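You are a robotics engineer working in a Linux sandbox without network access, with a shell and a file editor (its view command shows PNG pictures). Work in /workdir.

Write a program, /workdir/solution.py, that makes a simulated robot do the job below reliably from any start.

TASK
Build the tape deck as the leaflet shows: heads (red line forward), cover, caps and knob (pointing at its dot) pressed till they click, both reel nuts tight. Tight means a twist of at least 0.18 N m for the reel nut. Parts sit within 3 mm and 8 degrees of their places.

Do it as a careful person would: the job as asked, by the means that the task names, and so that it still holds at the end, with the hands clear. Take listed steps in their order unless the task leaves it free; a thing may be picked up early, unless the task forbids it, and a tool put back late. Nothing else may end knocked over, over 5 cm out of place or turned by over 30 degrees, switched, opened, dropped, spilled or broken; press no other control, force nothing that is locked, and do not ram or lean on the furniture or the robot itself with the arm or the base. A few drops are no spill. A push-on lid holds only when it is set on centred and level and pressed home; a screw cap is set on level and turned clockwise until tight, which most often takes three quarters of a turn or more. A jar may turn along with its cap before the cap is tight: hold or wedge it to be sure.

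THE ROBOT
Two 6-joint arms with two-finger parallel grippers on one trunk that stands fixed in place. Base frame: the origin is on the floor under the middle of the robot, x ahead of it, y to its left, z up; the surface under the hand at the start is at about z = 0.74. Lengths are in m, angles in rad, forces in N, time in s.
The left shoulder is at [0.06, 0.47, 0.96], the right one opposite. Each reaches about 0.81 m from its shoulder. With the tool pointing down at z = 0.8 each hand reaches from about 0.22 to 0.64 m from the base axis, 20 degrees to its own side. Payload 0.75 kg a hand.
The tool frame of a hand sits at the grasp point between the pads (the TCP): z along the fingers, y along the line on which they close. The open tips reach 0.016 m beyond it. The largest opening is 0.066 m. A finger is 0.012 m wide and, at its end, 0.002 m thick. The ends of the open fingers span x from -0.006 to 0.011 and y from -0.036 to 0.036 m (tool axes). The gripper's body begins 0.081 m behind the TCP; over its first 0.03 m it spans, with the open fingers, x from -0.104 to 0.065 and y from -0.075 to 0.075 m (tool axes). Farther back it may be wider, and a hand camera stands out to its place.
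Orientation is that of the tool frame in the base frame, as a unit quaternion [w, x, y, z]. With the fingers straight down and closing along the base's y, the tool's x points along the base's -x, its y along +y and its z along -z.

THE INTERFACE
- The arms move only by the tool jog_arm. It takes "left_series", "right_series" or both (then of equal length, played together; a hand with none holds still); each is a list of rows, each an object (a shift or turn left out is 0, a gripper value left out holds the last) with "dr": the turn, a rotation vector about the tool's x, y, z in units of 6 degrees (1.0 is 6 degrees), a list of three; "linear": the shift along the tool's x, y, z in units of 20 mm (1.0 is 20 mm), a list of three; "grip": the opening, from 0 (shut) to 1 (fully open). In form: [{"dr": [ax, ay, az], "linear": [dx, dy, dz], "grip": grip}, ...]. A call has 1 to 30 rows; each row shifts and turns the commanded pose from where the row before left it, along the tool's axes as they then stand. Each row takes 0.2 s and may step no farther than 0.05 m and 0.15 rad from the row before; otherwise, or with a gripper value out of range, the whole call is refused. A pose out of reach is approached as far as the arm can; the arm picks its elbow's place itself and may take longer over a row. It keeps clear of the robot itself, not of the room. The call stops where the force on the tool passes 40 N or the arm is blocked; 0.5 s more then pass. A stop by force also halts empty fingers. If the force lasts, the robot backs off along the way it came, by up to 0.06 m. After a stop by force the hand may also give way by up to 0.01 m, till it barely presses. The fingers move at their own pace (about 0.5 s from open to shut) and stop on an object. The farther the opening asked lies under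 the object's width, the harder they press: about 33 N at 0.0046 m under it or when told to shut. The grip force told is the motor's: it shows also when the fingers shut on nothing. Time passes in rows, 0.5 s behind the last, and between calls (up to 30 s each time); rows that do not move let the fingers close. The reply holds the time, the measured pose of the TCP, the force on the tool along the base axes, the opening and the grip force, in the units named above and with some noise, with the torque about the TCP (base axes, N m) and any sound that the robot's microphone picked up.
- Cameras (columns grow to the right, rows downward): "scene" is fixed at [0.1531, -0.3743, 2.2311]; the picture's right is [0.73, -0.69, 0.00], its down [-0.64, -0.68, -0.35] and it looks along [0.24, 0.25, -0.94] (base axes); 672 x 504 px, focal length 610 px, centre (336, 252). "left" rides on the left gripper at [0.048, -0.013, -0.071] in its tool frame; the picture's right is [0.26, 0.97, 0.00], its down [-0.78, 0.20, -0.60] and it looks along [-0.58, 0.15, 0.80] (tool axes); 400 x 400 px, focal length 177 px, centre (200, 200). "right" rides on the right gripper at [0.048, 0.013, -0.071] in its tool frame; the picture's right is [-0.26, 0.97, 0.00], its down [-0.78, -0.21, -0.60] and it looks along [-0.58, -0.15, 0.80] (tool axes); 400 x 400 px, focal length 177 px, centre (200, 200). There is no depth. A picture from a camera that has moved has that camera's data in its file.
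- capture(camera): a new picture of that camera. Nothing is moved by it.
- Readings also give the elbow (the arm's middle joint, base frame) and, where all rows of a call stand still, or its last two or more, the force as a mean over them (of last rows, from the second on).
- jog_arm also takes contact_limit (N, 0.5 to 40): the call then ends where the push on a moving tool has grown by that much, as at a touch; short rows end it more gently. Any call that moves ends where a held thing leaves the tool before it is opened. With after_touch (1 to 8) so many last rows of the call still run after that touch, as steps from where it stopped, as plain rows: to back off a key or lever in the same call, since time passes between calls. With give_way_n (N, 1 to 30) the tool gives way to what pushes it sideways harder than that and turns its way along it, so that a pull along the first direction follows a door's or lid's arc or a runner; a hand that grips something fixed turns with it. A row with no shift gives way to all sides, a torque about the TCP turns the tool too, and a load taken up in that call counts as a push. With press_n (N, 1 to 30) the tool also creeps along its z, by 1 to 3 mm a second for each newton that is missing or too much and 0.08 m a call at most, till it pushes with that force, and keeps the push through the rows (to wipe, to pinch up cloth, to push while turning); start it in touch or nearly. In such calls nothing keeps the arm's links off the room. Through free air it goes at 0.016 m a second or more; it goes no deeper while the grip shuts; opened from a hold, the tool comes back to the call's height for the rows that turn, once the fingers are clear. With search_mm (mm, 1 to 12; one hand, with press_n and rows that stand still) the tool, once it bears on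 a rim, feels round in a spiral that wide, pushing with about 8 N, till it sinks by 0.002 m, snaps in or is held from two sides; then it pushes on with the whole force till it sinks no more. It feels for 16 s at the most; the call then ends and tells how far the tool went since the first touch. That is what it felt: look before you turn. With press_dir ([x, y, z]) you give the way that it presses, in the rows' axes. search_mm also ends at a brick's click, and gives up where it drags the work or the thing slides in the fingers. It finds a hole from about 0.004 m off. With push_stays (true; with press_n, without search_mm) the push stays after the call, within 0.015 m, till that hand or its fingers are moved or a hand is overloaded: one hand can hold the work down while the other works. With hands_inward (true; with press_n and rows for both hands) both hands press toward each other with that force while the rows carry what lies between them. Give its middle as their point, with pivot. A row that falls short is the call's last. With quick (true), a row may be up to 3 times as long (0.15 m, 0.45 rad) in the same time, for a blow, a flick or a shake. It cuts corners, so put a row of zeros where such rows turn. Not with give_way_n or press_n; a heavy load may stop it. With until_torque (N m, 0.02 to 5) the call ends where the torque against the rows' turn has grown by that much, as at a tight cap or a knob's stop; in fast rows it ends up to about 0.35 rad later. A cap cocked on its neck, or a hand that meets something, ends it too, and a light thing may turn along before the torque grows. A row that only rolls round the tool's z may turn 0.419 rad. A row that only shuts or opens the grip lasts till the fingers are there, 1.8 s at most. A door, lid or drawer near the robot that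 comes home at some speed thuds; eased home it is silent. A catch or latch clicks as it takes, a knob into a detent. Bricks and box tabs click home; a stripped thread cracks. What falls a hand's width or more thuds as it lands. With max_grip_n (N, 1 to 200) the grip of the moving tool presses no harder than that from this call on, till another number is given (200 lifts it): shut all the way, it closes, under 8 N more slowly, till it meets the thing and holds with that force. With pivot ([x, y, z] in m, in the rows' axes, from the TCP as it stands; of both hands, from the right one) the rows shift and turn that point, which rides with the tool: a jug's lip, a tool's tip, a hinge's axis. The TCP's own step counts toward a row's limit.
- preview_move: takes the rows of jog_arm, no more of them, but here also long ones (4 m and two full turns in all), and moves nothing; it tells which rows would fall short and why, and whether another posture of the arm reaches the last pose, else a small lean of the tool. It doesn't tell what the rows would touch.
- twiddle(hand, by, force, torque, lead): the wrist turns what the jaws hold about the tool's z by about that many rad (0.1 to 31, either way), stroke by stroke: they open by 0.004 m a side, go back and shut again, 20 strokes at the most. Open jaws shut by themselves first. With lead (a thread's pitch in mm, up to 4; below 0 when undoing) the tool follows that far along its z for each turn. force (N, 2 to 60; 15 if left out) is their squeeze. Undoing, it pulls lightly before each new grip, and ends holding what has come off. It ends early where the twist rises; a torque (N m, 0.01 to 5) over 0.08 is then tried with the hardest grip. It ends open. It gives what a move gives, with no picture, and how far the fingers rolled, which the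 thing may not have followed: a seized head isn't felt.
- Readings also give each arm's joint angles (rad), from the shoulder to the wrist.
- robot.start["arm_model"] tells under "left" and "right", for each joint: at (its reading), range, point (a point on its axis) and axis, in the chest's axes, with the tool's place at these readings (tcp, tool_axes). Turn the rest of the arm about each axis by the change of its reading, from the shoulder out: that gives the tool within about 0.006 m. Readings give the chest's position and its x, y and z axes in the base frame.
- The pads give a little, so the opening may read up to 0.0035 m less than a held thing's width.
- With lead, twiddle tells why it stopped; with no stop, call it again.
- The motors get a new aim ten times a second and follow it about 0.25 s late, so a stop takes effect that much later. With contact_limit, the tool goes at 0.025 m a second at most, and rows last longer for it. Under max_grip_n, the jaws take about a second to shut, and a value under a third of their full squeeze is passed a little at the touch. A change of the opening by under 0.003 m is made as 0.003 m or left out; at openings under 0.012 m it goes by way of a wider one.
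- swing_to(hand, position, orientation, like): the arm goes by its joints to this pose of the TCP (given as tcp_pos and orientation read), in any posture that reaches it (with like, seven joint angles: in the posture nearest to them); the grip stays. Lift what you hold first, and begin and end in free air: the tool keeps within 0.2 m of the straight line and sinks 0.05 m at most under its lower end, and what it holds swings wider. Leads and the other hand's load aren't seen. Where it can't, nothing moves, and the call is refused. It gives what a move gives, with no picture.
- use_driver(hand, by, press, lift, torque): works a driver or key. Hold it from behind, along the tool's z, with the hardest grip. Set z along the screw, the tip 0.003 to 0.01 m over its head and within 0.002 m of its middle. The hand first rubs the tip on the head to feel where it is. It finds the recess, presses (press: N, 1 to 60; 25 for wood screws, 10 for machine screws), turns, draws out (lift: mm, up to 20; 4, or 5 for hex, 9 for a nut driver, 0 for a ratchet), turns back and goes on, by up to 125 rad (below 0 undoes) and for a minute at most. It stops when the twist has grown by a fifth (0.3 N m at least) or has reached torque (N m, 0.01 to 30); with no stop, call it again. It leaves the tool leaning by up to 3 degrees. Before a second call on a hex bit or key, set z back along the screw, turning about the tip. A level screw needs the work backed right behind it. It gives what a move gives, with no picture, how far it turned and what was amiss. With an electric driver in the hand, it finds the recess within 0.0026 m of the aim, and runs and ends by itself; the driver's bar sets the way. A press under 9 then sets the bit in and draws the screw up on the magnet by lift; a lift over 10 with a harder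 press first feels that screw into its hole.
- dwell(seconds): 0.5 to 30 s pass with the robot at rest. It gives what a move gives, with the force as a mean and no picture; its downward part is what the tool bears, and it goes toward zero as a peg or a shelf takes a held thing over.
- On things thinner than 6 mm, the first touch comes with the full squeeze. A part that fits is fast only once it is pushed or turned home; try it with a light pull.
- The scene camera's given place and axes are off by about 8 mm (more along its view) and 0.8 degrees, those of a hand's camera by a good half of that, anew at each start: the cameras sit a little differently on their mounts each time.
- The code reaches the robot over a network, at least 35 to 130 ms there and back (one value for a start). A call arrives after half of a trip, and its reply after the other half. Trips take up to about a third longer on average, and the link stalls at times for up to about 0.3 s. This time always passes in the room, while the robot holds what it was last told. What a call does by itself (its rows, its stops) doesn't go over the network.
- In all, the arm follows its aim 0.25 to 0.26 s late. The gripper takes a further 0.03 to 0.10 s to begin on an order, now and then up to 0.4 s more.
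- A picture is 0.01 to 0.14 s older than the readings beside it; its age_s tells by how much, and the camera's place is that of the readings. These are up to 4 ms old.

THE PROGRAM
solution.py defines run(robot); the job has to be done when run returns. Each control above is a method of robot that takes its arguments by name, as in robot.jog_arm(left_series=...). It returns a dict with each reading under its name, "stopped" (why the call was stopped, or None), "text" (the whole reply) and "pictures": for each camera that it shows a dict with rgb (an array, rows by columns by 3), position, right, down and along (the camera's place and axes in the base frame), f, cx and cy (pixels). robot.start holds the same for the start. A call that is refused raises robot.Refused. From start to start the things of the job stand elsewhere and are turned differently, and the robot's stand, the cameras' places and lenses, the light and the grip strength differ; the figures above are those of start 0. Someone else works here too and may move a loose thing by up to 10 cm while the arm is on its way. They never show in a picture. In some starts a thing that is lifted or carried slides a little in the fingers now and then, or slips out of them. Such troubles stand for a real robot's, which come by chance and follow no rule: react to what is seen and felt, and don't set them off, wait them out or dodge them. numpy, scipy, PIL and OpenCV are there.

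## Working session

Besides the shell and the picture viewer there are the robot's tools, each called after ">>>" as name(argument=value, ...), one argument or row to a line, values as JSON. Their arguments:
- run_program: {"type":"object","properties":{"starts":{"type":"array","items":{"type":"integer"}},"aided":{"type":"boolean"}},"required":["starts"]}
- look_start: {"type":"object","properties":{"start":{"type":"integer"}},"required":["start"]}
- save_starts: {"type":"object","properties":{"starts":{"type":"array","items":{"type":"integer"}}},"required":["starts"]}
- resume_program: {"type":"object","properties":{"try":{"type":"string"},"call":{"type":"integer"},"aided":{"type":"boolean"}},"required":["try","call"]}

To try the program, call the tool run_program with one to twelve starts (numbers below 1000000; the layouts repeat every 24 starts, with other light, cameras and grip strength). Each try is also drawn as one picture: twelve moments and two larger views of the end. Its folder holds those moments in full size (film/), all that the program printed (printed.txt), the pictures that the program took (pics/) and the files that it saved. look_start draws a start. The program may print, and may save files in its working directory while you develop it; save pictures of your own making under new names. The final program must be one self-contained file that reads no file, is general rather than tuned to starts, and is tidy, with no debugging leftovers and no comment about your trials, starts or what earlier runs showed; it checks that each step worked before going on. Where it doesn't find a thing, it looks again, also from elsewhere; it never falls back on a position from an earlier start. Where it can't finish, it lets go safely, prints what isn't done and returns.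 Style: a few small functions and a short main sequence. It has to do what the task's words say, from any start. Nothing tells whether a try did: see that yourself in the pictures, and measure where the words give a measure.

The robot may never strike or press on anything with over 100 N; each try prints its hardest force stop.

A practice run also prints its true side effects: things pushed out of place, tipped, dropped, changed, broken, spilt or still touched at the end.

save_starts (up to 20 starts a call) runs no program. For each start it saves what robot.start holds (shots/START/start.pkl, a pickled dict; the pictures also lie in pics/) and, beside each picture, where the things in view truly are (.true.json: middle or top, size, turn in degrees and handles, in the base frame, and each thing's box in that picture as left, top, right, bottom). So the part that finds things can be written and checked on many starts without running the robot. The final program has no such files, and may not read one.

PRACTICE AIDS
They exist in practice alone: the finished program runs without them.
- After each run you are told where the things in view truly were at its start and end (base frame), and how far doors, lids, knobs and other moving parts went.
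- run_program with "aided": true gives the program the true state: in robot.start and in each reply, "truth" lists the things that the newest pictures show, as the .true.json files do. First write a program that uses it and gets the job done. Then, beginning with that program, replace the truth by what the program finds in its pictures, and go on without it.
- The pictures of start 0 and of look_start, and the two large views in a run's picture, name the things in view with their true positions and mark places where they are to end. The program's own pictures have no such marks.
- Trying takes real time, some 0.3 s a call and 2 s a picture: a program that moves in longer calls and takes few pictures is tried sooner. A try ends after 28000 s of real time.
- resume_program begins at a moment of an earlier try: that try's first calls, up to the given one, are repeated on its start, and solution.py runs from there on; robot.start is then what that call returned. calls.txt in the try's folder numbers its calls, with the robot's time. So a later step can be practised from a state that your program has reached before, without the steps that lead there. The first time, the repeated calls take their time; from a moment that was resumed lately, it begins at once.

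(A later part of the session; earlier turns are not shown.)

View /tmp/m.png

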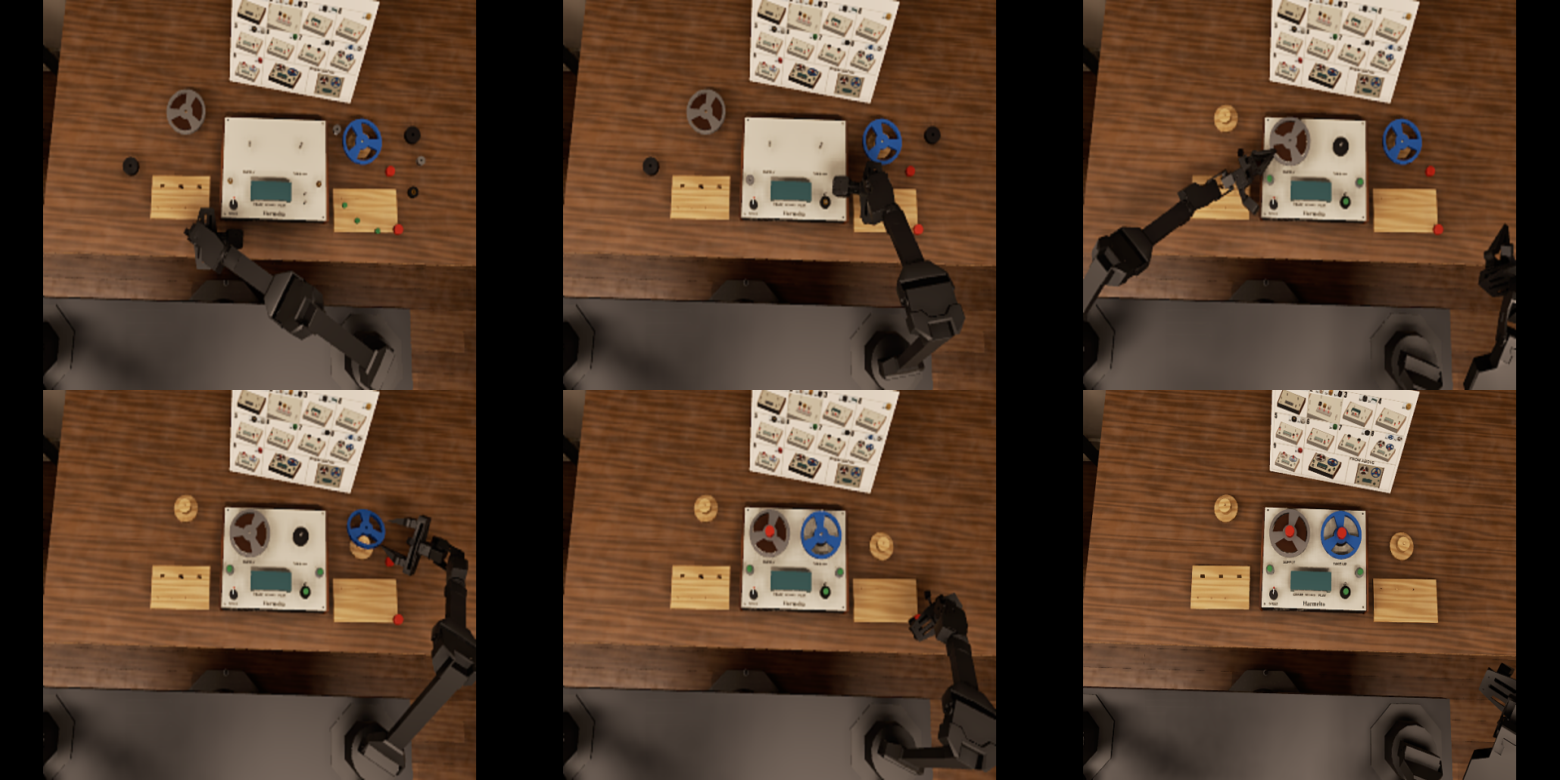

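```bash
cd /workdir && cmp solution.py dev/tidy1.py && echo same && wc solution.py && ls && ls src && wc -l src/*.py
```

```text
same
  2136  14283 107470 solution.py
__pycache__
build.sh
dev
pics
runs
shots
solution.py
src
src_v10
src_v11
src_v12
src_v13
src_v14
src_v6
src_v7
src_v8
src_v9
start0
a_base.py
b_room.py
c_arm.py
d_calib.py
e_kinds.py
f_vision.py
g_scene.py
h_plan.py
i_steps.py
j_job.py
   128 src/a_base.py
    89 src/b_room.py
   228 src/c_arm.py
   163 src/d_calib.py
   137 src/e_kinds.py
   173 src/f_vision.py
   254 src/g_scene.py
   321 src/h_plan.py
    35 src/i_steps.py
   643 src/j_job.py
  2171 total
```

```bash
cd /workdir && cat src/j_job.py
```

```text
# ---------------------------------------------------------------- keeping track of the parts

SURVEY = [(.15, .1, .33), (-.19, .06, .28), (-.14, .28, .27), (-.12, .48, .27), (.02, .38, .27), (.16, .46, .27), (.14, .26, .27)]


def slanted(azimuth, slope=.8):
    return np.array([slope * np.cos(azimuth), slope * np.sin(azimuth), -1])


class Bench:
    """The two arms and all that is known about the things before them."""

    def __init__(self, robot):
        """The pose self.home is where the deck stood at first; self.slid tells whether the hands have moved it."""
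        self.parts, self.mirages, self.heard, self.home, self.slid = [], [], [], np.eye(4), False
        self.arms = Arm(robot, 'left', self.heard), Arm(robot, 'right', self.heard)

    def room(self, without=None, more=()):
        return room_of([p for p in self.parts if p is not without], more, TABLE_EDGE + self.home[0, 3])

    def clock(self):
        return max(arm.reply['clock'] for arm in self.arms)

    def other(self, arm):
        return self.arms[arm is self.arms[0]]

    def use(self, arm, room):
        """Opens this arm's hand and gets the other arm out of its way."""
        self.other(arm).park(room)
        arm.grip(OPEN)

    def nearest_arm(self, spot):
        return min(self.arms, key=lambda arm: norm(arm.cal[:3] - spot))

    def look(self, views, room, arm=None):
        """Pictures for those of the views (target, distance, direction) that an arm can get."""
        pictures = []
        for target, distance, direction in views:
            looker = arm or self.nearest_arm(target)
            self.use(looker, room)
            try:
                looker.travel(looker.aim_camera(target, distance, room, direction), room)
                pictures.append(looker.snap())
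            except Trouble as trouble:
                print(f'One view is left out: {trouble}.')
        if not pictures:
            raise Trouble('no view of that place')
        return pictures

    def survey(self):
        """Calibrates both arms at the deck and finds the things around it."""
        (left, right), room = self.arms, Room(DECK + UNSEEN)
        of_deck, of_table = [], []
        for arm in (right, left):
            self.use(arm, room)
            of_deck += learn_arm(arm, room)
            if arm is right:
                left.guess_deck(right.shoulder - right.cal[:3])
            of_table += self.look([(np.array([x, -y * arm.side, TABLE]), far, -EZ) for x, y, far in SURVEY], room, arm)
        self.parts.append(find_leaflet(of_deck + of_table))
        of_deck.clear()
        take_stock(of_table, self.parts)
        for kind in missing(self.parts, LARGE):
            self.seek(kind)

    def follow_deck(self):
        """Moves the frame along with the deck; returns whether that had been shifted."""
        picture, = self.look([(np.zeros(3), .36, -EZ)], self.room())
        arm, before = picture.arm, picture.arm.cal
        for jump in (np.zeros(3), spot_deck(picture)):
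            arm.cal = before - np.r_[jump, np.zeros(15)]
            doubt = np.diag(np.r_[.03, .03, 1e-6, 1e-6, 1e-6, .1, [1e-6] * 12] ** 2)
            fit = calibrate(arm, [picture], (arm.cal, doubt), (20, 16, 12, 8, 5, 3, 3))
            change, arm.cal = twist(arm.cal[:6]) @ inv(twist(before[:6])), before
            say('deck', '%.2f' % fit, untwist(change) * 1e3)
            if fit > .6:
                break
        if fit < .6 or abs(place(change, PLATE_CORNERS) - PLATE_CORNERS).max() < 1.8 * MM:
            return False
        for arm in self.arms:
            arm.cal = np.r_[untwist(change @ twist(arm.cal[:6])), arm.cal[6:]]
        for part in (p for p in self.parts if p.middle[2] < 0 or not over_deck(p.middle)):
            part.pose = change @ part.pose
        self.home = change @ self.home
        say('home', untwist(self.home) * 1e3)
        return True

    def close_views(self, spot, size, sides):
        """Views of a spot from so many sides, as seen from the nearest arm; None is from above."""
        arm = self.nearest_arm(spot)
        outward = np.arctan2(*(spot - arm.cal[:3])[1::-1])
        return [(spot, .14 + .3 * size, -EZ if side is None else slanted(outward + side * arm.side)) for side in sides]

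    def inspect(self, suspect):
        """Looks at a part from close by, puts the records right, and returns what truly lies there, if anything."""
        sides = (.9, -.9, 2.6, None) if suspect.kind.endswith(('head', 'cover')) else (.9, -.9, None)
        pictures = self.look(self.close_views(suspect.middle, suspect.shape.scale, sides), self.room())
        self.parts = [p for p in self.parts if p is not suspect]
        part = identify(suspect.kind, pictures, suspect.middle, self.parts)
        say('inspected', suspect.kind, suspect.middle * 1e3, '->', part.kind, part.middle * 1e3, 'up', part.pose[2, :3], 'score %.2f' % part.score)
        note(inspected=part.kind, pose=part.pose, score=part.score, views=[p.n for p in pictures])
        faint = part.kind == 'spacer' or norm(part.middle - suspect.middle) < 3 * MM
        known = any(p.fitted and p.kind == part.kind and p.overlaps(part) for p in self.parts)
        if part.score < SURE * (.75 if faint else 1) or known or not possible(part.middle, self.parts):
            return None
        part.checked = True
        self.keep(part)
        return part

    def keep(self, part):
        for new in [part, part.stand()] if part.on_stand() else [part]:
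            self.parts = [p for p in self.parts if p.fitted or not p.overlaps(new)] + [new]

    def forget(self, part):
        self.parts = [p for p in self.parts if p is not part]
        self.mirages.append(part)

    def search_views(self, near):
        """Ever wider sets of views for seeking a part."""
        if near is not None:
            yield [(near, .24, direction) for direction in (slanted(1.2, .5), slanted(-1.2, .5), -EZ)]
        yield [(np.r_[reel.middle[:2], TABLE] - .045 * slanted(a, 1) * [1, 1, 0], .2, slanted(a, 1.2))
               for reel in self.parts if reel.on_stand() for a in (-1.8, -.6, .6, 1.8)] or [(np.zeros(3), .25, -EZ)]
        for azimuth in (.8, -.8, 2.4):
            yield [(np.array([x, side * y, TABLE]), .85 * far, slanted(side * azimuth, .5))
                   for side in (1, -1) for x, y, far in SURVEY + [(0, .05, .3), (.05, .6, .3)]]

    def seek(self, kind, near=None):
        """Looks again from other places and sides till no part of that kind is missing."""
        mirages = list(self.mirages)
        for effort, views in enumerate(self.search_views(near)):
            if not missing(self.parts, [kind]):
                return
            known = [p for p in self.parts if effort < 3 or p.checked or p.kind not in SMALL]
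            suspects = Overview(self.look(views, self.room()), known, True).sightings(kind, all_ways(kind))
            say('seek', kind, len(views), *['%s %.2f' % (np.int32(s.middle * 1e3), s.score) for s in suspects[:6]])
            for suspect in [s for s in suspects if not any(s.overlaps(m) for m in mirages)][:4]:
                if missing(self.parts, [kind]) and not self.inspect(suspect):
                    mirages.append(suspect)

    def find(self, kind, near):
        """A loose part of that kind, the one nearest to a point, as it lies now."""
        for _ in range(4):
            loose = [p for p in self.parts if p.kind == kind and not p.fitted]
            suspect = min(loose, key=lambda p: norm(p.middle - near), default=None)
            part = suspect and self.inspect(suspect)
            if part and part.kind == kind:
                return part
            self.seek(kind, suspect and suspect.middle)
        raise Failure(f'no {kind} is to be found within reach')

    def examine(self, part, step):
        """Whether the part is at a step's place; if so, its record tells how it sits there."""
        shape, spot = part.shape, step.goal[:3, 3]
        if norm(part.middle[:2] - spot[:2]) > .02:
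            return False
        starts = shift(z=np.linspace(-8 * MM * (step.kind == 'reel nut'), step.slide, 12)) @ step.goal
        if step.kind in REELS:
            starts = np.concatenate(starts[:, None] @ YAWS[:12])
        yaw = .15 if len(alike(step.kind, step.goal)) < len(YAWS) else 0
        for _ in range(2):
            pictures = self.look(self.close_views(spot, shape.scale, (.9, -.9)), self.room())
            pose, score = search(shape, pictures, starts, [MM, MM, 2 * MM, 0, 0, yaw])
            pose, aside = orient(step.kind, pose, pictures), norm(pose[:2, 3] - spot[:2])
            say('examined', step.kind, untwist(inv(step.goal) @ pose) * np.repeat([1e3, 1 / DEG], 3), 'score %.2f' % score)
            note(examined=step.kind, pose=pose, score=score, views=[p.n for p in pictures])
            if (score > LIKELY and aside < 2 * MM) or not self.follow_deck():
                break
        there = score > LIKELY / 2 and aside < 4 * MM
        if there:
            part.pose = pose
        return there


# ---------------------------------------------------------------- handling one part

def approach(move, hull):
    """Brings the open fingers from hovering to either side of the part, unless they come down on something."""
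    arm = move.arm
    arm.grip(move.opening)
    tip = place(move.tool(), [TIP_MIDDLE, 0, TIP])
    clear = move.tool(move.way * (((place(move.pose, hull) - tip) @ move.way).max() + 3 * MM))
    arm.line(clear)
    arm.settle(clear)
    for _ in range(3):
        if (arm.tool() - move.tool())[:3, 3] @ move.way > 1.5 * MM and arm.force @ move.way < 10:
            arm.line(move.tool(), step=.005)
    say('at grasp, miss in tool', untwist(inv(move.tool()) @ arm.tool()) * 1e3)


def withdraw(move):
    move.arm.grip(move.opening)
    move.arm.line(frame(p=HOVER * move.way) @ move.arm.tool())


def gauge(part, move, trust=False):
    """Corrects the grasp by a picture of the part in the fingers; returns whether the part sat otherwise."""
    def cost(poses):
        return surprise(poses, expected, spread[:3] / 2, .08)
    picture, expected, spread = move.arm.snap().from_hand(), inv(move.grasp), np.array([3 * MM, .3 * MM, 3 * MM, 0, .15, 0])
    swung = frame(turn(EY, np.arange(20, 341, 20) * DEG)[:, :3, :3] @ expected[:3, :3], expected[:3, 3])
    seen, score = max((search(part.shape, [picture], starts, spread, 1000, cost=cost) for starts in (expected[None], swung)),
                      key=lambda found: found[1] - cost(found[0][None])[0])
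    seen = orient(part.kind, seen, [picture]) if part.kind == 'knob' else seen
    slid = norm(seen[:3, 3] - expected[:3, 3]) > 3.5 * MM or angle_between(seen[:3, :3].T, expected[:3, :3].T).max() > 7 * DEG
    say('gauge %.2f' % score, 'was %.2f' % agreement(part.shape, expected[None], picture, 2)[0], 'shift', (seen - expected)[:3, 3] * 1e3, 'turn', untwist(seen @ inv(expected))[3:] / DEG, 'SLID' * int(slid), 'w %.1f' % (move.arm.width * 1e3))
    note(gauge=part.kind, inside=expected, seen=seen, score=score)
    if slid or trust:
        move.grasp = inv(seen)
    elif part.kind == 'knob':
        move.grasp = inv(frame(seen[:3, :3], expected[:3, 3]))
    move.arm.load = place(inv(move.grasp), part.shape.hull)
    return slid


def pick(bench, part, move):
    """Grasps and lifts the part; the move's grasp then tells how it is held."""
    arm, room = move.arm, bench.room()
    bench.use(arm, room)
    arm.travel(arm.nearest(move.tool(HOVER * move.way), move.q), room)
    spin = 0 if len(alike(part.kind, part.pose)) == len(YAWS) and abs(part.pose[2, 2]) > .99 else .03
    pose, score = search(part.shape, [arm.snap()], move.pose[None], [2 * MM, 2 * MM, 0, 0, 0, spin])
    say('hover', part.kind, 'score %.2f' % score, 'moved', (pose - move.pose)[:3, 3] * 1e3)
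    if score < min(LIKELY, .6 * part.score):
        raise Trouble('it is no longer where it was')
    part.pose = move.pose = pose
    approach(move, part.shape.hull)
    if part.kind == 'full reel' and not move.at_rim:
        arm.press(4, 4)
    arm.grip(0)
    say('gripped', '%.1f of %.1f' % (arm.width * 1e3, move.width * 1e3), 'miss in tool', untwist(inv(move.tool()) @ arm.tool()) * 1e3)
    inside, width = inv(move.grasp), move.width
    inside[[0, 2], 3] = place(inv(arm.tool()), part.middle)[[0, 2]]
    if move.at_rim:
        holds = rim_holds()
        inside, width = inv(holds.frames[np.argmax(holds.frames[:, 2, 1] * move.grasp[2, 1])]), holds.widths[0]
    if not width - 5.5 * MM < arm.width < move.width + 4 * MM:
        withdraw(move)
        raise Trouble('the fingers did not close on it properly')
    move.grasp, move.width = inv(inside), width
    arm.opening, arm.load = width, place(inside, part.shape.hull)


def offset_of(move):
    """How far the held part is from the move's place."""
    return (move.arm.tool() @ inv(move.grasp) - move.pose)[:3, 3]


def line_up(part, move, height, aside=np.zeros(3)):
    """Holds the part steady at that height over the move's place."""
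    goal = move.tool(height * EZ + aside)
    move.arm.line(goal)
    ok = move.arm.settle(goal, point=place(inv(move.tool()), move.pose[:3, 3] - EZ * part.shape.size[2] / 2))
    say('lined up', ok, (move.arm.tool() @ inv(move.grasp) - move.pose)[:3, 3] * 1e3)


def set_down(part, move):
    line_up(part, move, 4 * MM)
    move.arm.line(move.tool(-1.5 * MM * EZ), step=.005)
    say('set down', (move.arm.tool() @ inv(move.grasp) - move.pose)[:3, 3] * 1e3)
    part.pose = move.pose
    withdraw(move)


def leave(part, move, step):
    part.pose = step.goal
    withdraw(move)


def insert(part, move, step):
    """Feels the part into its place, pushes it home and lets go; one that has slid off to the side is set on anew."""
    arm, release = move.arm, move.pose[2, 3] - step.goal[2, 3]
    move.pose[2, 3] = step.goal[2, 3]
    for reach in (4, 4, 7, 10):
        line_up(part, move, step.slide + 5 * MM)
        arm.press(10 if step.clicks else 4, search_mm=reach)
        say('searched', arm.clicked, (arm.tool() @ inv(move.grasp) - move.pose)[:3, 3] * 1e3, arm.reply['stopped'] and 'sank')
        centred = norm(offset_of(move)[:2]) < (reach + 1.5) * MM
        if centred and not arm.clicked and offset_of(move)[2] < step.slide - 3 * MM:
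            if step.clicks:
                arm.bear_down(28)
            elif offset_of(move)[2] > release + 2 * MM:
                arm.press(4, 12)
            say('pressed', arm.clicked, (arm.tool() @ inv(move.grasp) - move.pose)[:3, 3] * 1e3, arm.reply[arm.name + '_force'])
        if arm.clicked or (centred and offset_of(move)[2] < max(step.slide - 4 * MM, 4.5 * MM)):
            return leave(part, move, step)
        arm.rise(max(.02, step.slide + .012 - offset_of(move)[2]))
        gauge(part, move, trust=True)
    raise Trouble('it does not go in')


PECKS = np.r_[[[0, 0, 0]], circle(1.5, 5), circle(3, 8)] * MM


def thread_on(nut, move, step):
    """Sets the nut on the spindle's end, first well off centre, then round the middle till it sinks lower or is held fast."""
< truncated lines 299-318 >
...:3, 3] - watcher.cal[:3])[1::-1]), []
    watcher.grip(OPEN)
    for side in (1, -1):
        watcher.travel(watcher.aim_camera(expected[:3, 3], .2, room, slanted(outward + side, .5)), room)
        pictures.append(watcher.snap())
    pose, score = search(reel.shape, pictures, expected @ YAWS[:12], [4 * MM, 4 * MM, 4 * MM, .1, .1, .1], 3000, 14)
    say('watched %.2f' % score, 'off expected', (pose - expected)[:3, 3] * 1e3, 'off goal', (pose - move.pose)[:3, 3] * 1e3, 'up', pose[:3, 2])
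    note(watched=reel.kind, pose=pose, score=score, views=[p.n for p in pictures])
    if score < LIKELY:
        raise Trouble('it is not to be seen in the fingers')
    return place(pose, -6 * MM * EZ)


def slip_on(bench, reel, move, step):
    """Lowers the reel on to its spindle while the other arm watches, for it gives way too easily to be felt in."""
    arm, release = move.arm, move.pose[2, 3] - step.goal[2, 3]
    move.pose[2, 3], move.opening = step.goal[2, 3], move.width + 2 * SPACE[1]
    for attempt in range(6):
        line_up(reel, move, step.slide + 9 * MM)
        inside = inv(move.grasp)
        inside[:3, 3] = place(inv(arm.tool()), watch(bench, reel, move)) + 6 * MM * inside[:3, 2]
        move.grasp = inv(inside)
        line_up(reel, move, step.slide + 3 * MM)
        arm.line(move.tool((step.slide - 3 * MM) * EZ), step=2 * MM)
        swirl = np.r_[circle(1 + .5 * attempt, 8), circle(2 + .5 * attempt, 8), [[0, 0, 0], [0, 0, -4]]] * MM
        arm.follow([arm.nearest(move.tool(offset + (step.slide - 3 * MM) * EZ)) for offset in swirl])
        mouth = watch(bench, reel, move) + 6 * MM * EZ - step.goal[:3, 3]
        if norm(mouth[:2]) < 2.5 * MM and mouth[2] < step.slide - 2.5 * MM:
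            bench.other(arm).park(bench.room(reel, arm.outlines()))
            arm.line(move.tool(release * EZ), step=3 * MM)
            reel.pose = step.goal
            return withdraw(move)
    raise Trouble('it does not go on')


def deliver(bench, part, plan, move, step, finish=True):
    """Carries the held part to its goal or to a stop on the way."""
    arm = move.arm
    for _ in range(3):
        move, final = plan.next_move(move, finish)
        say('next', final, move.pose[:3, 3] * 1e3, 'up', move.pose[2, :3], 'tool z', move.tool()[:3, 2], 'cost %.1f' % move.cost)
        arm.travel(arm.nearest(move.tool(HOVER * EZ), move.q), plan.room)
        if move.at_rim or not gauge(part, move):
            break
    if move.at_rim:
        slip_on(bench, part, move, step)
    elif not final:
        set_down(part, move)
    elif part.kind == 'reel nut':
        thread_on(part, move, step)
    else:
        insert(part, move, step)


def let_go(arm, room):
    """Lowers what the hand still holds till it is borne and leaves it there; backs a low hand out of harm's way."""
    with suppress(Trouble):
        if arm.load is not None:
            arm.rise(-max(room.clearance(arm.tool(), arm.opening, arm.load), 0), contact_limit=10)
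    with suppress(Trouble):
        arm.grip(max(arm.opening, arm.width + 2 * SPACE[1]))
    for retreat in (arm.tool() @ shift(z=-HOVER), shift(z=HOVER) @ arm.tool()):
        with suppress(Trouble):
            if room.clearance(arm.tool(), arm.opening) < .015:
                arm.line(retreat)


def touch(bench, move):
    """Sets the shut fingertips down as the move has them."""
    arm, room, clear = move.arm, bench.room(), move.tool(3 * MM * move.way)
    bench.use(arm, room)
    arm.travel(arm.nearest(move.tool(HOVER * move.way), move.q), room)
    arm.grip(0)
    arm.line(clear)
    arm.settle(clear, 1.5 * MM)
    arm.press(3, 5)


def drag(bench, part, plan):
    """Draws a part that cannot be grasped into the open, bit by bit, while the shut fingertips stay on its top."""
    move, offset = best_drag(plan)
    say('drag', move.arm.name, 'tool z', move.tool()[:3, 2], 'x', move.tool()[:3, 0], 'at', (move.pose[:3, 3] - part.middle) * 1e3, 'by', offset * 1e3, 'cost %.1f' % move.cost)
    touch(bench, move)
    arm, start, way, gone = move.arm, move.arm.tool(), unit(offset), np.zeros(3)
    for _ in range(12):
        ahead = frame(p=way * min(gone @ way + .028, norm(offset) + .012)) @ start
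        arm.line(ahead, step=.004, press_n=5, press_dir=(-start[2, :3]).tolist())
        gone = place(arm.tool(), TIP * EZ) - place(start, TIP * EZ)
        say('dragged', gone * 1e3, arm.reply[arm.name + '_force'], arm.reply[arm.name + '_ft_torque'])
        if gone @ way > norm(offset) - 5 * MM or gone[2] < -5 * MM:
            break
    arm.ease_off()
    arm.line(frame(p=HOVER * move.way) @ arm.tool())
    part.pose = shift(*gone[:2]) @ part.pose
    bench.follow_deck()


def haul(moves, distance):
    """Both hands draw what they hold that far along x, no harder than it takes, and bear some of its weight."""
    way, gone, risen = np.sign(distance) * EX, [0., 0.], 0.
    slope = unit(way + .55 * EZ)
    forces = np.array([16 * slope] * 2)
    while gone[-1] < abs(distance) - 3 * MM and risen < .012 and (len(gone) < 20 or gone[-1] > gone[-12] + MM):
        for move, force in zip(moves, forces):
            felt, stretch = move.arm.pull(move.tool(gone[-1] * way), force)
            more = min(3 - (gone[-1] - gone[-2]) / MM, 32 - norm(felt), 400 * (.077 - stretch))
            force += .5 * (felt + norm(felt) * slope) + more * slope
            say('hauled', move.arm.name, '%.0f N %.0f mm' % (norm(force), stretch * 1e3), (move.arm.tool() - move.tool())[:3, 3] * 1e3, felt, move.arm.lag * 1e3)
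        shifts = np.array([(move.arm.tool() - move.tool())[:3, 3] for move in moves])
        gone, risen = gone + [shifts.mean(0) @ way], shifts[:, 2].max()
    for move in moves:
        move.arm.pull(move.arm.tool(), np.zeros(3))


def slide_deck(bench, distance):
    """Slides the heavy deck that far back or forward, with one hand at each spindle; returns whether it has moved."""
    room, bench.slid = bench.room(more=[block((-140, 140), (-6, 6), 400)]), True
    moves = [pulling_move(arm, spindle, room) for arm, spindle in zip(bench.arms, SPINDLES)]
    for arm in bench.arms:
        bench.use(arm, bench.room())
    for move in moves:
        say('pull with', move.arm.name, 'tool z', move.tool()[:3, 2], 'y', move.tool()[:3, 1], 'cost %.1f' % move.cost)
        move.arm.travel(move.arm.nearest(move.tool(HOVER * EZ), move.q), room)
        approach(move, SHAPES['spindle'].hull)
        move.arm.grip(0)
        if move.arm.width < 4 * MM:
            raise Trouble('the fingers have missed a spindle')
    try:
        haul(moves, distance)
    except Trouble:
        for arm in bench.arms:
            arm.lag = SAG
    for move in moves:
        withdraw(move)
    return bench.follow_deck()


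def uncover(bench, part, reel, step):
    """Puts aside the reel that a part lies under; if it was fitted, the part is put aside too and the reel fitted again."""
    fitted, reel.fitted, refit = reel.fitted, False, next(s for s in STEPS if s.kind == reel.kind)
    try:
        for thing, its_step in ((reel, refit), (part, step))[:1 + fitted]:
            carry(bench, bench.find(thing.kind, thing.middle), its_step, 0, finish=False)
    except Trouble as trouble:
        recover(bench, part.kind, trouble)
    if fitted:
        do_step(bench, refit)


def make_room(bench, part, plan, step):
    """Frees a part that cannot be grasped: the deck close before it is moved, or it is drawn out, or a reel over it is taken away."""
    over = [p for p in bench.parts if p.kind in REELS and p.middle[2] > part.top()
            and norm((p.middle - part.middle)[:2]) < (.069 if p.fitted else .095)]
    in_line = [p for p in bench.parts if abs(p.middle[1]) < PLATE[1] + .03 and p.middle[2] < 0]
    leeway = -PLATE[0] - bench.room().edge - .01 - max([.01] + [p.shape.size[0] for p in in_line if p.middle[0] < 0])
    behind, spindles_free = part in in_line and part.middle[0] > PLATE[0], step.goal[0, 3] < 0
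    if behind and spindles_free and leeway > .01 and slide_deck(bench, -min(leeway, .03)):
        return
    try:
        drag(bench, part, plan)
    except Unreachable:
        if not over:
            raise
        uncover(bench, part, over[0], step)


def carry(bench, part, step, whim, finish=True):
    """Takes the part one grasp further towards its goal, or only puts it aside."""
    plan = Plan(bench.arms, part, step, bench.room(part), whim, finish)
    move = plan.first_move()
    arm = move.arm
    bench.heard.clear()
    if np.isinf(move.cost):
        return make_room(bench, part, plan, step)
    say('move', arm.name, 'tool z', move.tool()[:3, 2], 'x', move.tool()[:3, 0], 'way', move.way, 'cost %.1f' % move.cost)
    pick(bench, part, move)
    try:
        arm.line(frame(p=HOVER * (EZ if move.at_rim else move.way)) @ arm.tool())
        if not move.at_rim:
            gauge(part, move)
        deliver(bench, part, plan, move, step, finish)
    except Trouble:
        if arm.load is not None and not move.at_rim:
            with suppress(Trouble):
                arm.rise(.02)
                deliver(bench, part, plan, move, step, finish=False)
        spot = place(arm.tool() @ inv(move.grasp), [0, 0, 0])
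        part.pose = shift(*spot[:2], floors(part.kind, spot, [])[-1]) @ rests(part.kind)[0]
        raise


def push_home(bench, part, step, whim):
    """Presses with the shut fingers on the part's top, beside the post if one stands out of it."""
    moves = touch_moves(bench.arms, part, bench.room(part), whim, [0 * EZ] if step.clicks else circle(.38 * part.shape.size[0], 8))
    move = min(moves, key=lambda move: move.cost + whim * RANDOM.random())
    touch(bench, move)
    move.arm.bear_down(30 if step.clicks else 8)
    say('pushed home', move.arm.clicked, (move.arm.tool() - move.tool())[:3, 3] * 1e3, move.arm.reply[move.arm.name + '_force'])
    move.arm.rise(HOVER)


def take_hold(bench, part, move):
    """Brings the open fingers to either side of a part that is to be turned."""
    bench.use(move.arm, bench.room())
    move.arm.travel(move.arm.nearest(move.tool(HOVER * EZ), move.q), bench.room())
    approach(move, part.shape.hull)


def point_knob(bench, knob, step):
    """Turns the seated knob towards its dot."""
    angle = np.clip(untwist(step.goal @ inv(knob.pose))[5], -.5, .5)
    poses = knob.pose @ turn(EZ, np.linspace(0, angle, 8))
    move = turning_move(bench.arms, poses, bench.room(knob))
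    take_hold(bench, knob, move)
    move.arm.grip(0)
    move.arm.follow([move.arm.nearest(pose @ move.grasp) for pose in poses[1:]])
    say('pointed', angle / DEG)
    withdraw(move)


def tighten(bench, nut):
    """Turns the nut clockwise, stroke by stroke; returns whether it has resisted twice running."""
    move, sweep = screw_stroke(bench.arms, shift(*nut.middle[:2], NUT_TIGHT + 6 * MM), bench.room(nut))
    arm, resisted = move.arm, 0
    move.opening += 6 * MM
    say('stroke', arm.name, 'sweep %.0f' % (sweep / DEG), 'tool z', move.tool()[:3, 2], 'cost %.1f' % move.cost)
    take_hold(bench, nut, move)
    path = [move.q]
    for angle in np.arange(4 * DEG, sweep, 4 * DEG):
        path.append(arm.nearest(move.pose @ turn(EZ, -angle) @ move.grasp, path[-1]))
    for _ in range(int(45 / sweep)):
        arm.grip(0)
        if arm.width < nut.shape.size[0] - 6 * MM:
            break
        start = arm.tool()
        stopped = arm.follow(path[1:], until_torque=.3)['stopped']
        say('turned', untwist(arm.tool() @ inv(start))[3:] / DEG, 'tip', place(arm.tool(), [TIP_MIDDLE, 0, TIP]) * 1e3, 'w %.1f' % (arm.width * 1e3), arm.reply[arm.name + '_force'], arm.reply[arm.name + '_ft_torque'], stopped)
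        arm.grip(move.opening)
        resisted = resisted + 1 if stopped else 0
        if resisted == 2:
            break
        arm.follow(path[np.argmin(abs(np.array(path) - arm.q).sum(1)):0:-2] + path[:1])
        if norm(arm.tool()[:3, 3] - move.tool()[:3, 3]) > 2.5 * MM:
            arm.line(move.tool())
    withdraw(move)
    return resisted == 2


# ---------------------------------------------------------------- the job

PATIENCE = 1500     # seconds that one part may take


def recover(bench, thing, trouble):
    print(f'Trouble with the {thing}: {trouble}.')
    say('TROUBLE', trouble)
    for arm in bench.arms:
        let_go(arm, bench.room())
    with suppress(Trouble):
        bench.follow_deck()


def put_back(bench):
    """Slides the deck back if it has been drawn forward."""
    for _ in range(5):
        try:
            if bench.slid and bench.home[0, 3] > .018:
                slide_deck(bench, min(bench.home[0, 3] - .008, .04))
        except Trouble as trouble:
            recover(bench, 'deck', trouble)
    bench.slid = False


def do_step(bench, step):
    """Brings a part to the step's place, in as many grasps as it takes, and makes it sit right down, click or hold tight."""
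    part, setbacks, pushes, tight = None, [], 0, step.kind != 'reel nut'
    deadline = bench.clock() + PATIENCE
    for _ in range(30):
        if bench.clock() > deadline:
            break
        try:
            if not (part and bench.examine(part, step)):
                part, pushes = bench.find(step.kind, part.middle if part else step.goal[:3, 3]), 0
                carry(bench, part, step, len(setbacks))
            elif (bench.arms[0].clicked if step.clicks else tight) and part.middle[2] < step.home + (2 + .5 * pushes) * MM:
                if step.kind != 'knob' or step.askew(part.pose) < 4 * DEG:
                    part.fitted = part.checked = True
                    return put_back(bench)
                point_knob(bench, part, step)
            elif pushes < step.pushes(part.pose):
                pushes += 1
                if step.kind == 'reel nut':
                    tight = tighten(bench, part)
                else:
                    push_home(bench, part, step, pushes - 1)
            elif step.kind == 'reel nut' or bench.arms[0].clicked:
                break
            else:
                pushes = 0
                carry(bench, part, step, len(setbacks) + 1)
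        except Trouble as trouble:
            recover(bench, step.kind, trouble)
            setbacks.append(type(trouble))
            if setbacks[-3:] == [Unreachable] * 3 and not pushes:
                bench.forget(part)
                part = None
    raise Failure(f'the {step.kind} does not go home')


def run(robot):
    bench, steps = Bench(robot), list(STEPS)
    try:
        bench.survey()
        while steps:
            do_step(bench, steps[0])
            print(f'The {steps.pop(0).kind} is fitted.')
    except Exception as trouble:
        print(f'Stopped: {trouble}. Not fitted: {", ".join(step.kind for step in steps)}.')
    for arm in bench.arms:
        with suppress(Trouble, robot.Refused):
            let_go(arm, bench.room())
    with suppress(robot.Refused):
        put_back(bench)
    for arm in bench.arms:
        with suppress(Trouble, robot.Refused):
            arm.park(bench.room())
```

```bash
cd /workdir && cat src/e_kinds.py src/i_steps.py
```

```text
# ---------------------------------------------------------------- what the parts look like (sizes in mm)

def circle(radius, count=20):
    a = np.arange(count) * 2 * np.pi / count
    return np.c_[np.cos(a), np.sin(a), 0 * a] * radius


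def rows(*columns):
    """Table whose columns are points, directions or numbers, repeated where only one is given."""
    columns = [np.atleast_2d(np.asarray(c, np.float32)) for c in columns]
    count = max(len(c) for c in columns)
    return np.hstack([np.broadcast_to(c, (count, c.shape[1])) for c in columns])


class Shape:
    """Edges (point, piece, the two faces' normals, worth inside the outline) and painted spots (point, normal, area)."""

    def __init__(self, size, paint, is_round, mirror=False):
        """A mirror shows its paint only where it reflects what is above."""
        self.size, self.paint, self.is_round, self.mirror = np.array(size) * MM, paint, is_round, mirror
        self.edges, self.spots = np.zeros((0, 13), np.float32), {}
        half = np.array(size) / 2
        self.scale = np.sqrt(size[0] * size[1]) * MM
        if is_round:
            self.hull = np.r_[circle(half[0], 12) + half[2] * EZ, circle(half[0], 12) - half[2] * EZ] * MM
        else:
            self.hull = box_points(*np.c_[-half, half])

    def edge(self, points, pieces, one, other, worth=1.):
        self.edges = np.r_[self.edges, rows(points * MM, pieces * MM, one, other, worth)]
        return self

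    def spot(self, paint, points, normal, area, neutral=.5):
        """Adds spots that count for a pose where the paint shows more than neutral, else against it."""
        points = np.atleast_2d(points)
        new = rows(points * MM, normal, area * MM ** 2 / len(points), neutral)
        self.spots[paint] = np.r_[self.spots.get(paint, new[:0]), new]
        return self

    def ring(self, radius, z, normal, other, worth=1., count=20):
        around = circle(1, count)
        return self.edge(around * radius + z * EZ, np.cross(EZ, around) * radius * 2 * np.pi / count, normal, other, worth)

    def band(self, paint, inner, outer, z, normal, worth=1., neutral=.5, count=10):
        radii = np.sqrt(inner ** 2 + (outer ** 2 - inner ** 2) * np.array([.2, .65]))
        points = np.r_[circle(radii[0], count), place(turn(EZ, np.pi / count), circle(radii[1], count))] + z * EZ
        return self.spot(paint, points, normal, worth * np.pi * (outer ** 2 - inner ** 2), neutral)


def cylinder(diameter, height, paint, holes=(0, 0), hub=0, mirror=False):
    """A round part with holes of these diameters in top and bottom."""
    shape, r, around = Shape((diameter, diameter, height), paint, True, mirror), diameter / 2, circle(1)
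    for up, hole in zip((EZ, -EZ), holes):
        z = up[2] * height / 2
        shape.ring(r, z, up, around, .7).band(paint, max(hole, hub) / 2 + .5, r, z, up)
        if hole:
            shape.ring(hole / 2, z, up, up, count=10).band('hole', 0, hole * .4, z, up, 3, .3, 2)
        if hub:
            shape.ring(hub / 2, z, up, up, count=10).band('brass', hole / 2 + 1, hub / 2, z, up, 2, count=5)
        before, after = (place(turn(EZ, a), around) for a in (-np.pi / 20, np.pi / 20))
        shape.edge(around * r + z / 2 * EZ, EZ * height / 2, before, after, 0)
        shape.spot(paint, around[::2] * r + z / 2 * EZ, around[::2], np.pi * r * height)
    return shape


def cuboid(size, paint, bevel=0., mirror=False, count=5):
    shape, half = Shape(size, paint, False, mirror), np.array(size) / 2
    t = (np.arange(count)[:, None] + .5) / count * 2 - 1
    for a, b, c in (np.roll(np.eye(3), k, 0) for k in range(3)):
        for i, j in ((1, 1), (1, -1), (-1, 1), (-1, -1)):
            shape.edge((i * a + j * b + t * c) * (half - .3 * bevel), 2 * c * half / count, i * a, j * b, .5)
        u, v = np.array(grid([-.65, 0, .65], [-.65, 0, .65]))[..., None]
        for i in (1, -1):
            shape.spot(paint, (u * a + v * b + i * c) * half, i * c, 4 * (a @ half) * (b @ half))
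    return shape


def painted_line(shape, paint, start, end, normal, worth):
    """A thin line that stands out from what is beside it."""
    points = np.linspace(start, end, 6)
    beside = 3.5 * unit(np.cross(normal, np.subtract(end, start)))
    shape.spot(paint, points, normal, worth, .15)
    return shape.spot(paint, np.r_[points + beside, points - beside], normal, -worth, 0)


def head(paint, mirror=False):
    shape = cuboid((22, 20, 20), paint, 2, mirror)
    painted_line(shape, 'red', (-10, 0, 10), (-2, 0, 10), EZ, 200)
    painted_line(shape, 'red', (-11, 0, -7), (-11, 0, 9), -EX, 300)
    plug = cuboid((8, 12, 8), 'green').spots['green']
    shape.spot('green', plug[:, :3] / MM - 14 * EZ, plug[:, 3:6], 1000, 0)
    shape.hull = np.r_[shape.hull, box_points((-4, 4), (-6, 6), (-18, -17))]
    return shape


def knob():
    return painted_line(cylinder(25, 17, 'black', (0, 5)), 'white', (2, 0, 9), (12, 0, 9), EZ, 300)


def cover():
    """A box that is open below and at the front."""
    shape = cuboid((48, 124.5, 35), 'teal', count=8)
    front = shape.edges[:, 0] < -23 * MM
    shape.edges[front & (shape.edges[:, 2] < -17 * MM), :3] += [0, 0, 31.5 * MM]
    spots = shape.spots['teal']
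    spots[spots[:, 3] < -.5, 6:] *= [-.5, 1]
    return shape


def reel(paint):
    """A hub and a rim joined by three spokes, the first along x."""
    shape = Shape((127, 127, 12), paint, True)
    shape.ring(63.7, 6, EZ, circle(1, 40), count=40).ring(3.4, 6, EZ, EZ, count=10).ring(63.7, -6, -EZ, circle(1, 40), count=40)
    shape.band(paint, 55, 63, 6, EZ, 2, count=20).band(paint, 6, 21, 6, EZ, 2)
    radii = np.linspace(26, 50, 4)[:, None]
    for spoke in (0, 120, 240):
        ways = turn(EZ, (spoke + np.array([-18.5, 18.5, -9, 9, 32, 50, 70, 88])) * DEG)[:, :3, 0]
        for way in ways[:2]:
            shape.edge(radii * way + 6 * EZ, 8 * way, EZ, EZ, .6)
        for radius in (22, 54):
            shape.edge(radius * ways[4:] + 6 * EZ, np.cross(EZ, ways[4:]) * radius * .36, EZ, EZ, .6)
        shape.spot(paint, (radii[1::2] * ways[2:4, None]).reshape(-1, 3) + 6 * EZ, EZ, 1200)
        shape.spot(paint, (radii[1:3] * ways[5:7, None]).reshape(-1, 3) + 6 * EZ, EZ, -1200)
    return shape


SHAPES = {
    'full reel': reel('steel'), 'empty reel': reel('blue'), 'cover': cover(),
    'reel table': cylinder(49.3, 16, 'black', (8, 8)), 'reel nut': cylinder(28, 18, 'red', (0, 8)),
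    'cap': cylinder(15.6, 13, 'green', (0, 5)), 'guide roller': cylinder(26.6, 14, 'steel', (5.4, 5.4), mirror=True),
    'pinch roller': cylinder(31.4, 14, 'black', (4.6, 4.6), 15.3), 'spacer': cylinder(16.3, 10, 'brass', (4.6, 4.6), mirror=True),
    'knob': knob(),
    'erase head': head('black'), 'record head': head('brass', True), 'play head': head('steel'),
    'left tray': cuboid((119, 189, 12), 'pine', count=8), 'right tray': cuboid((119, 209, 12), 'pine', count=8),
    'leaflet': cuboid((297, 420, 1), 'steel', count=12), 'stand': cylinder(72, 36, 'pine'), 'spindle': cylinder(14, 20, 'steel')}


# ---------------------------------------------------------------- the leaflet's steps

POSTS = GUIDE_POSTS + [PINCH_POST]
NUT_TIGHT = 37 * MM


class Step:
    """A kind of part, the place of its middle, how far it slides into that place (all mm), and whether it clicks."""

    def __init__(self, kind, spot, height, slide, clicks=False):
        self.kind, self.goal, self.slide, self.clicks = kind, frame(p=np.r_[spot, height] * MM), slide * MM, clicks
        self.poses = self.goal @ YAWS if kind in REELS else alike(kind, self.goal)
        self.home = NUT_TIGHT if kind == 'reel nut' else height * MM
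        self.releases = np.array([-2.5, 0, 2.5] if clicks else [0, 1.5, 3] if slide < 20 else [0, 2.5, 5, 7.5]) * MM

    def askew(self, pose):
        """By what angle a part at this place is turned from how it belongs."""
        return angle_between(self.poses[:, :3, 0], pose[:3, 0]).min()

    def pushes(self, pose):
        """How often it is worth pushing on a part at this place before it is taken up again."""
        stuck = self.kind == 'cover' and pose[2, 3] > self.home + 4 * MM
        return 0 if self.askew(pose) > 6 * DEG else 1 if stuck else 4


STEPS = ([Step(kind, socket, 20, 8, True) for kind, socket in zip(('erase head', 'record head', 'play head'), SOCKETS)]
         + [Step('cover', SOCKETS[1], 17.5, 10, True), Step('knob', KNOB_SHAFT, 10, 10.5, True)]
         + [Step('spacer', post, 5, 33) for post in POSTS]
         + [Step(kind, post, 17, 23) for kind, post in zip(('guide roller', 'guide roller', 'pinch roller'), POSTS)]
         + [Step('cap', post, 30.5, 9, True) for post in POSTS]
         + [Step('reel table', spindle, 8, 37) for spindle in SPINDLES]
         + [Step(kind, spindle, 22, 21) for kind, spindle in zip(REELS, SPINDLES)]
         + [Step('reel nut', spindle, 44, 2.5) for spindle in SPINDLES])
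```

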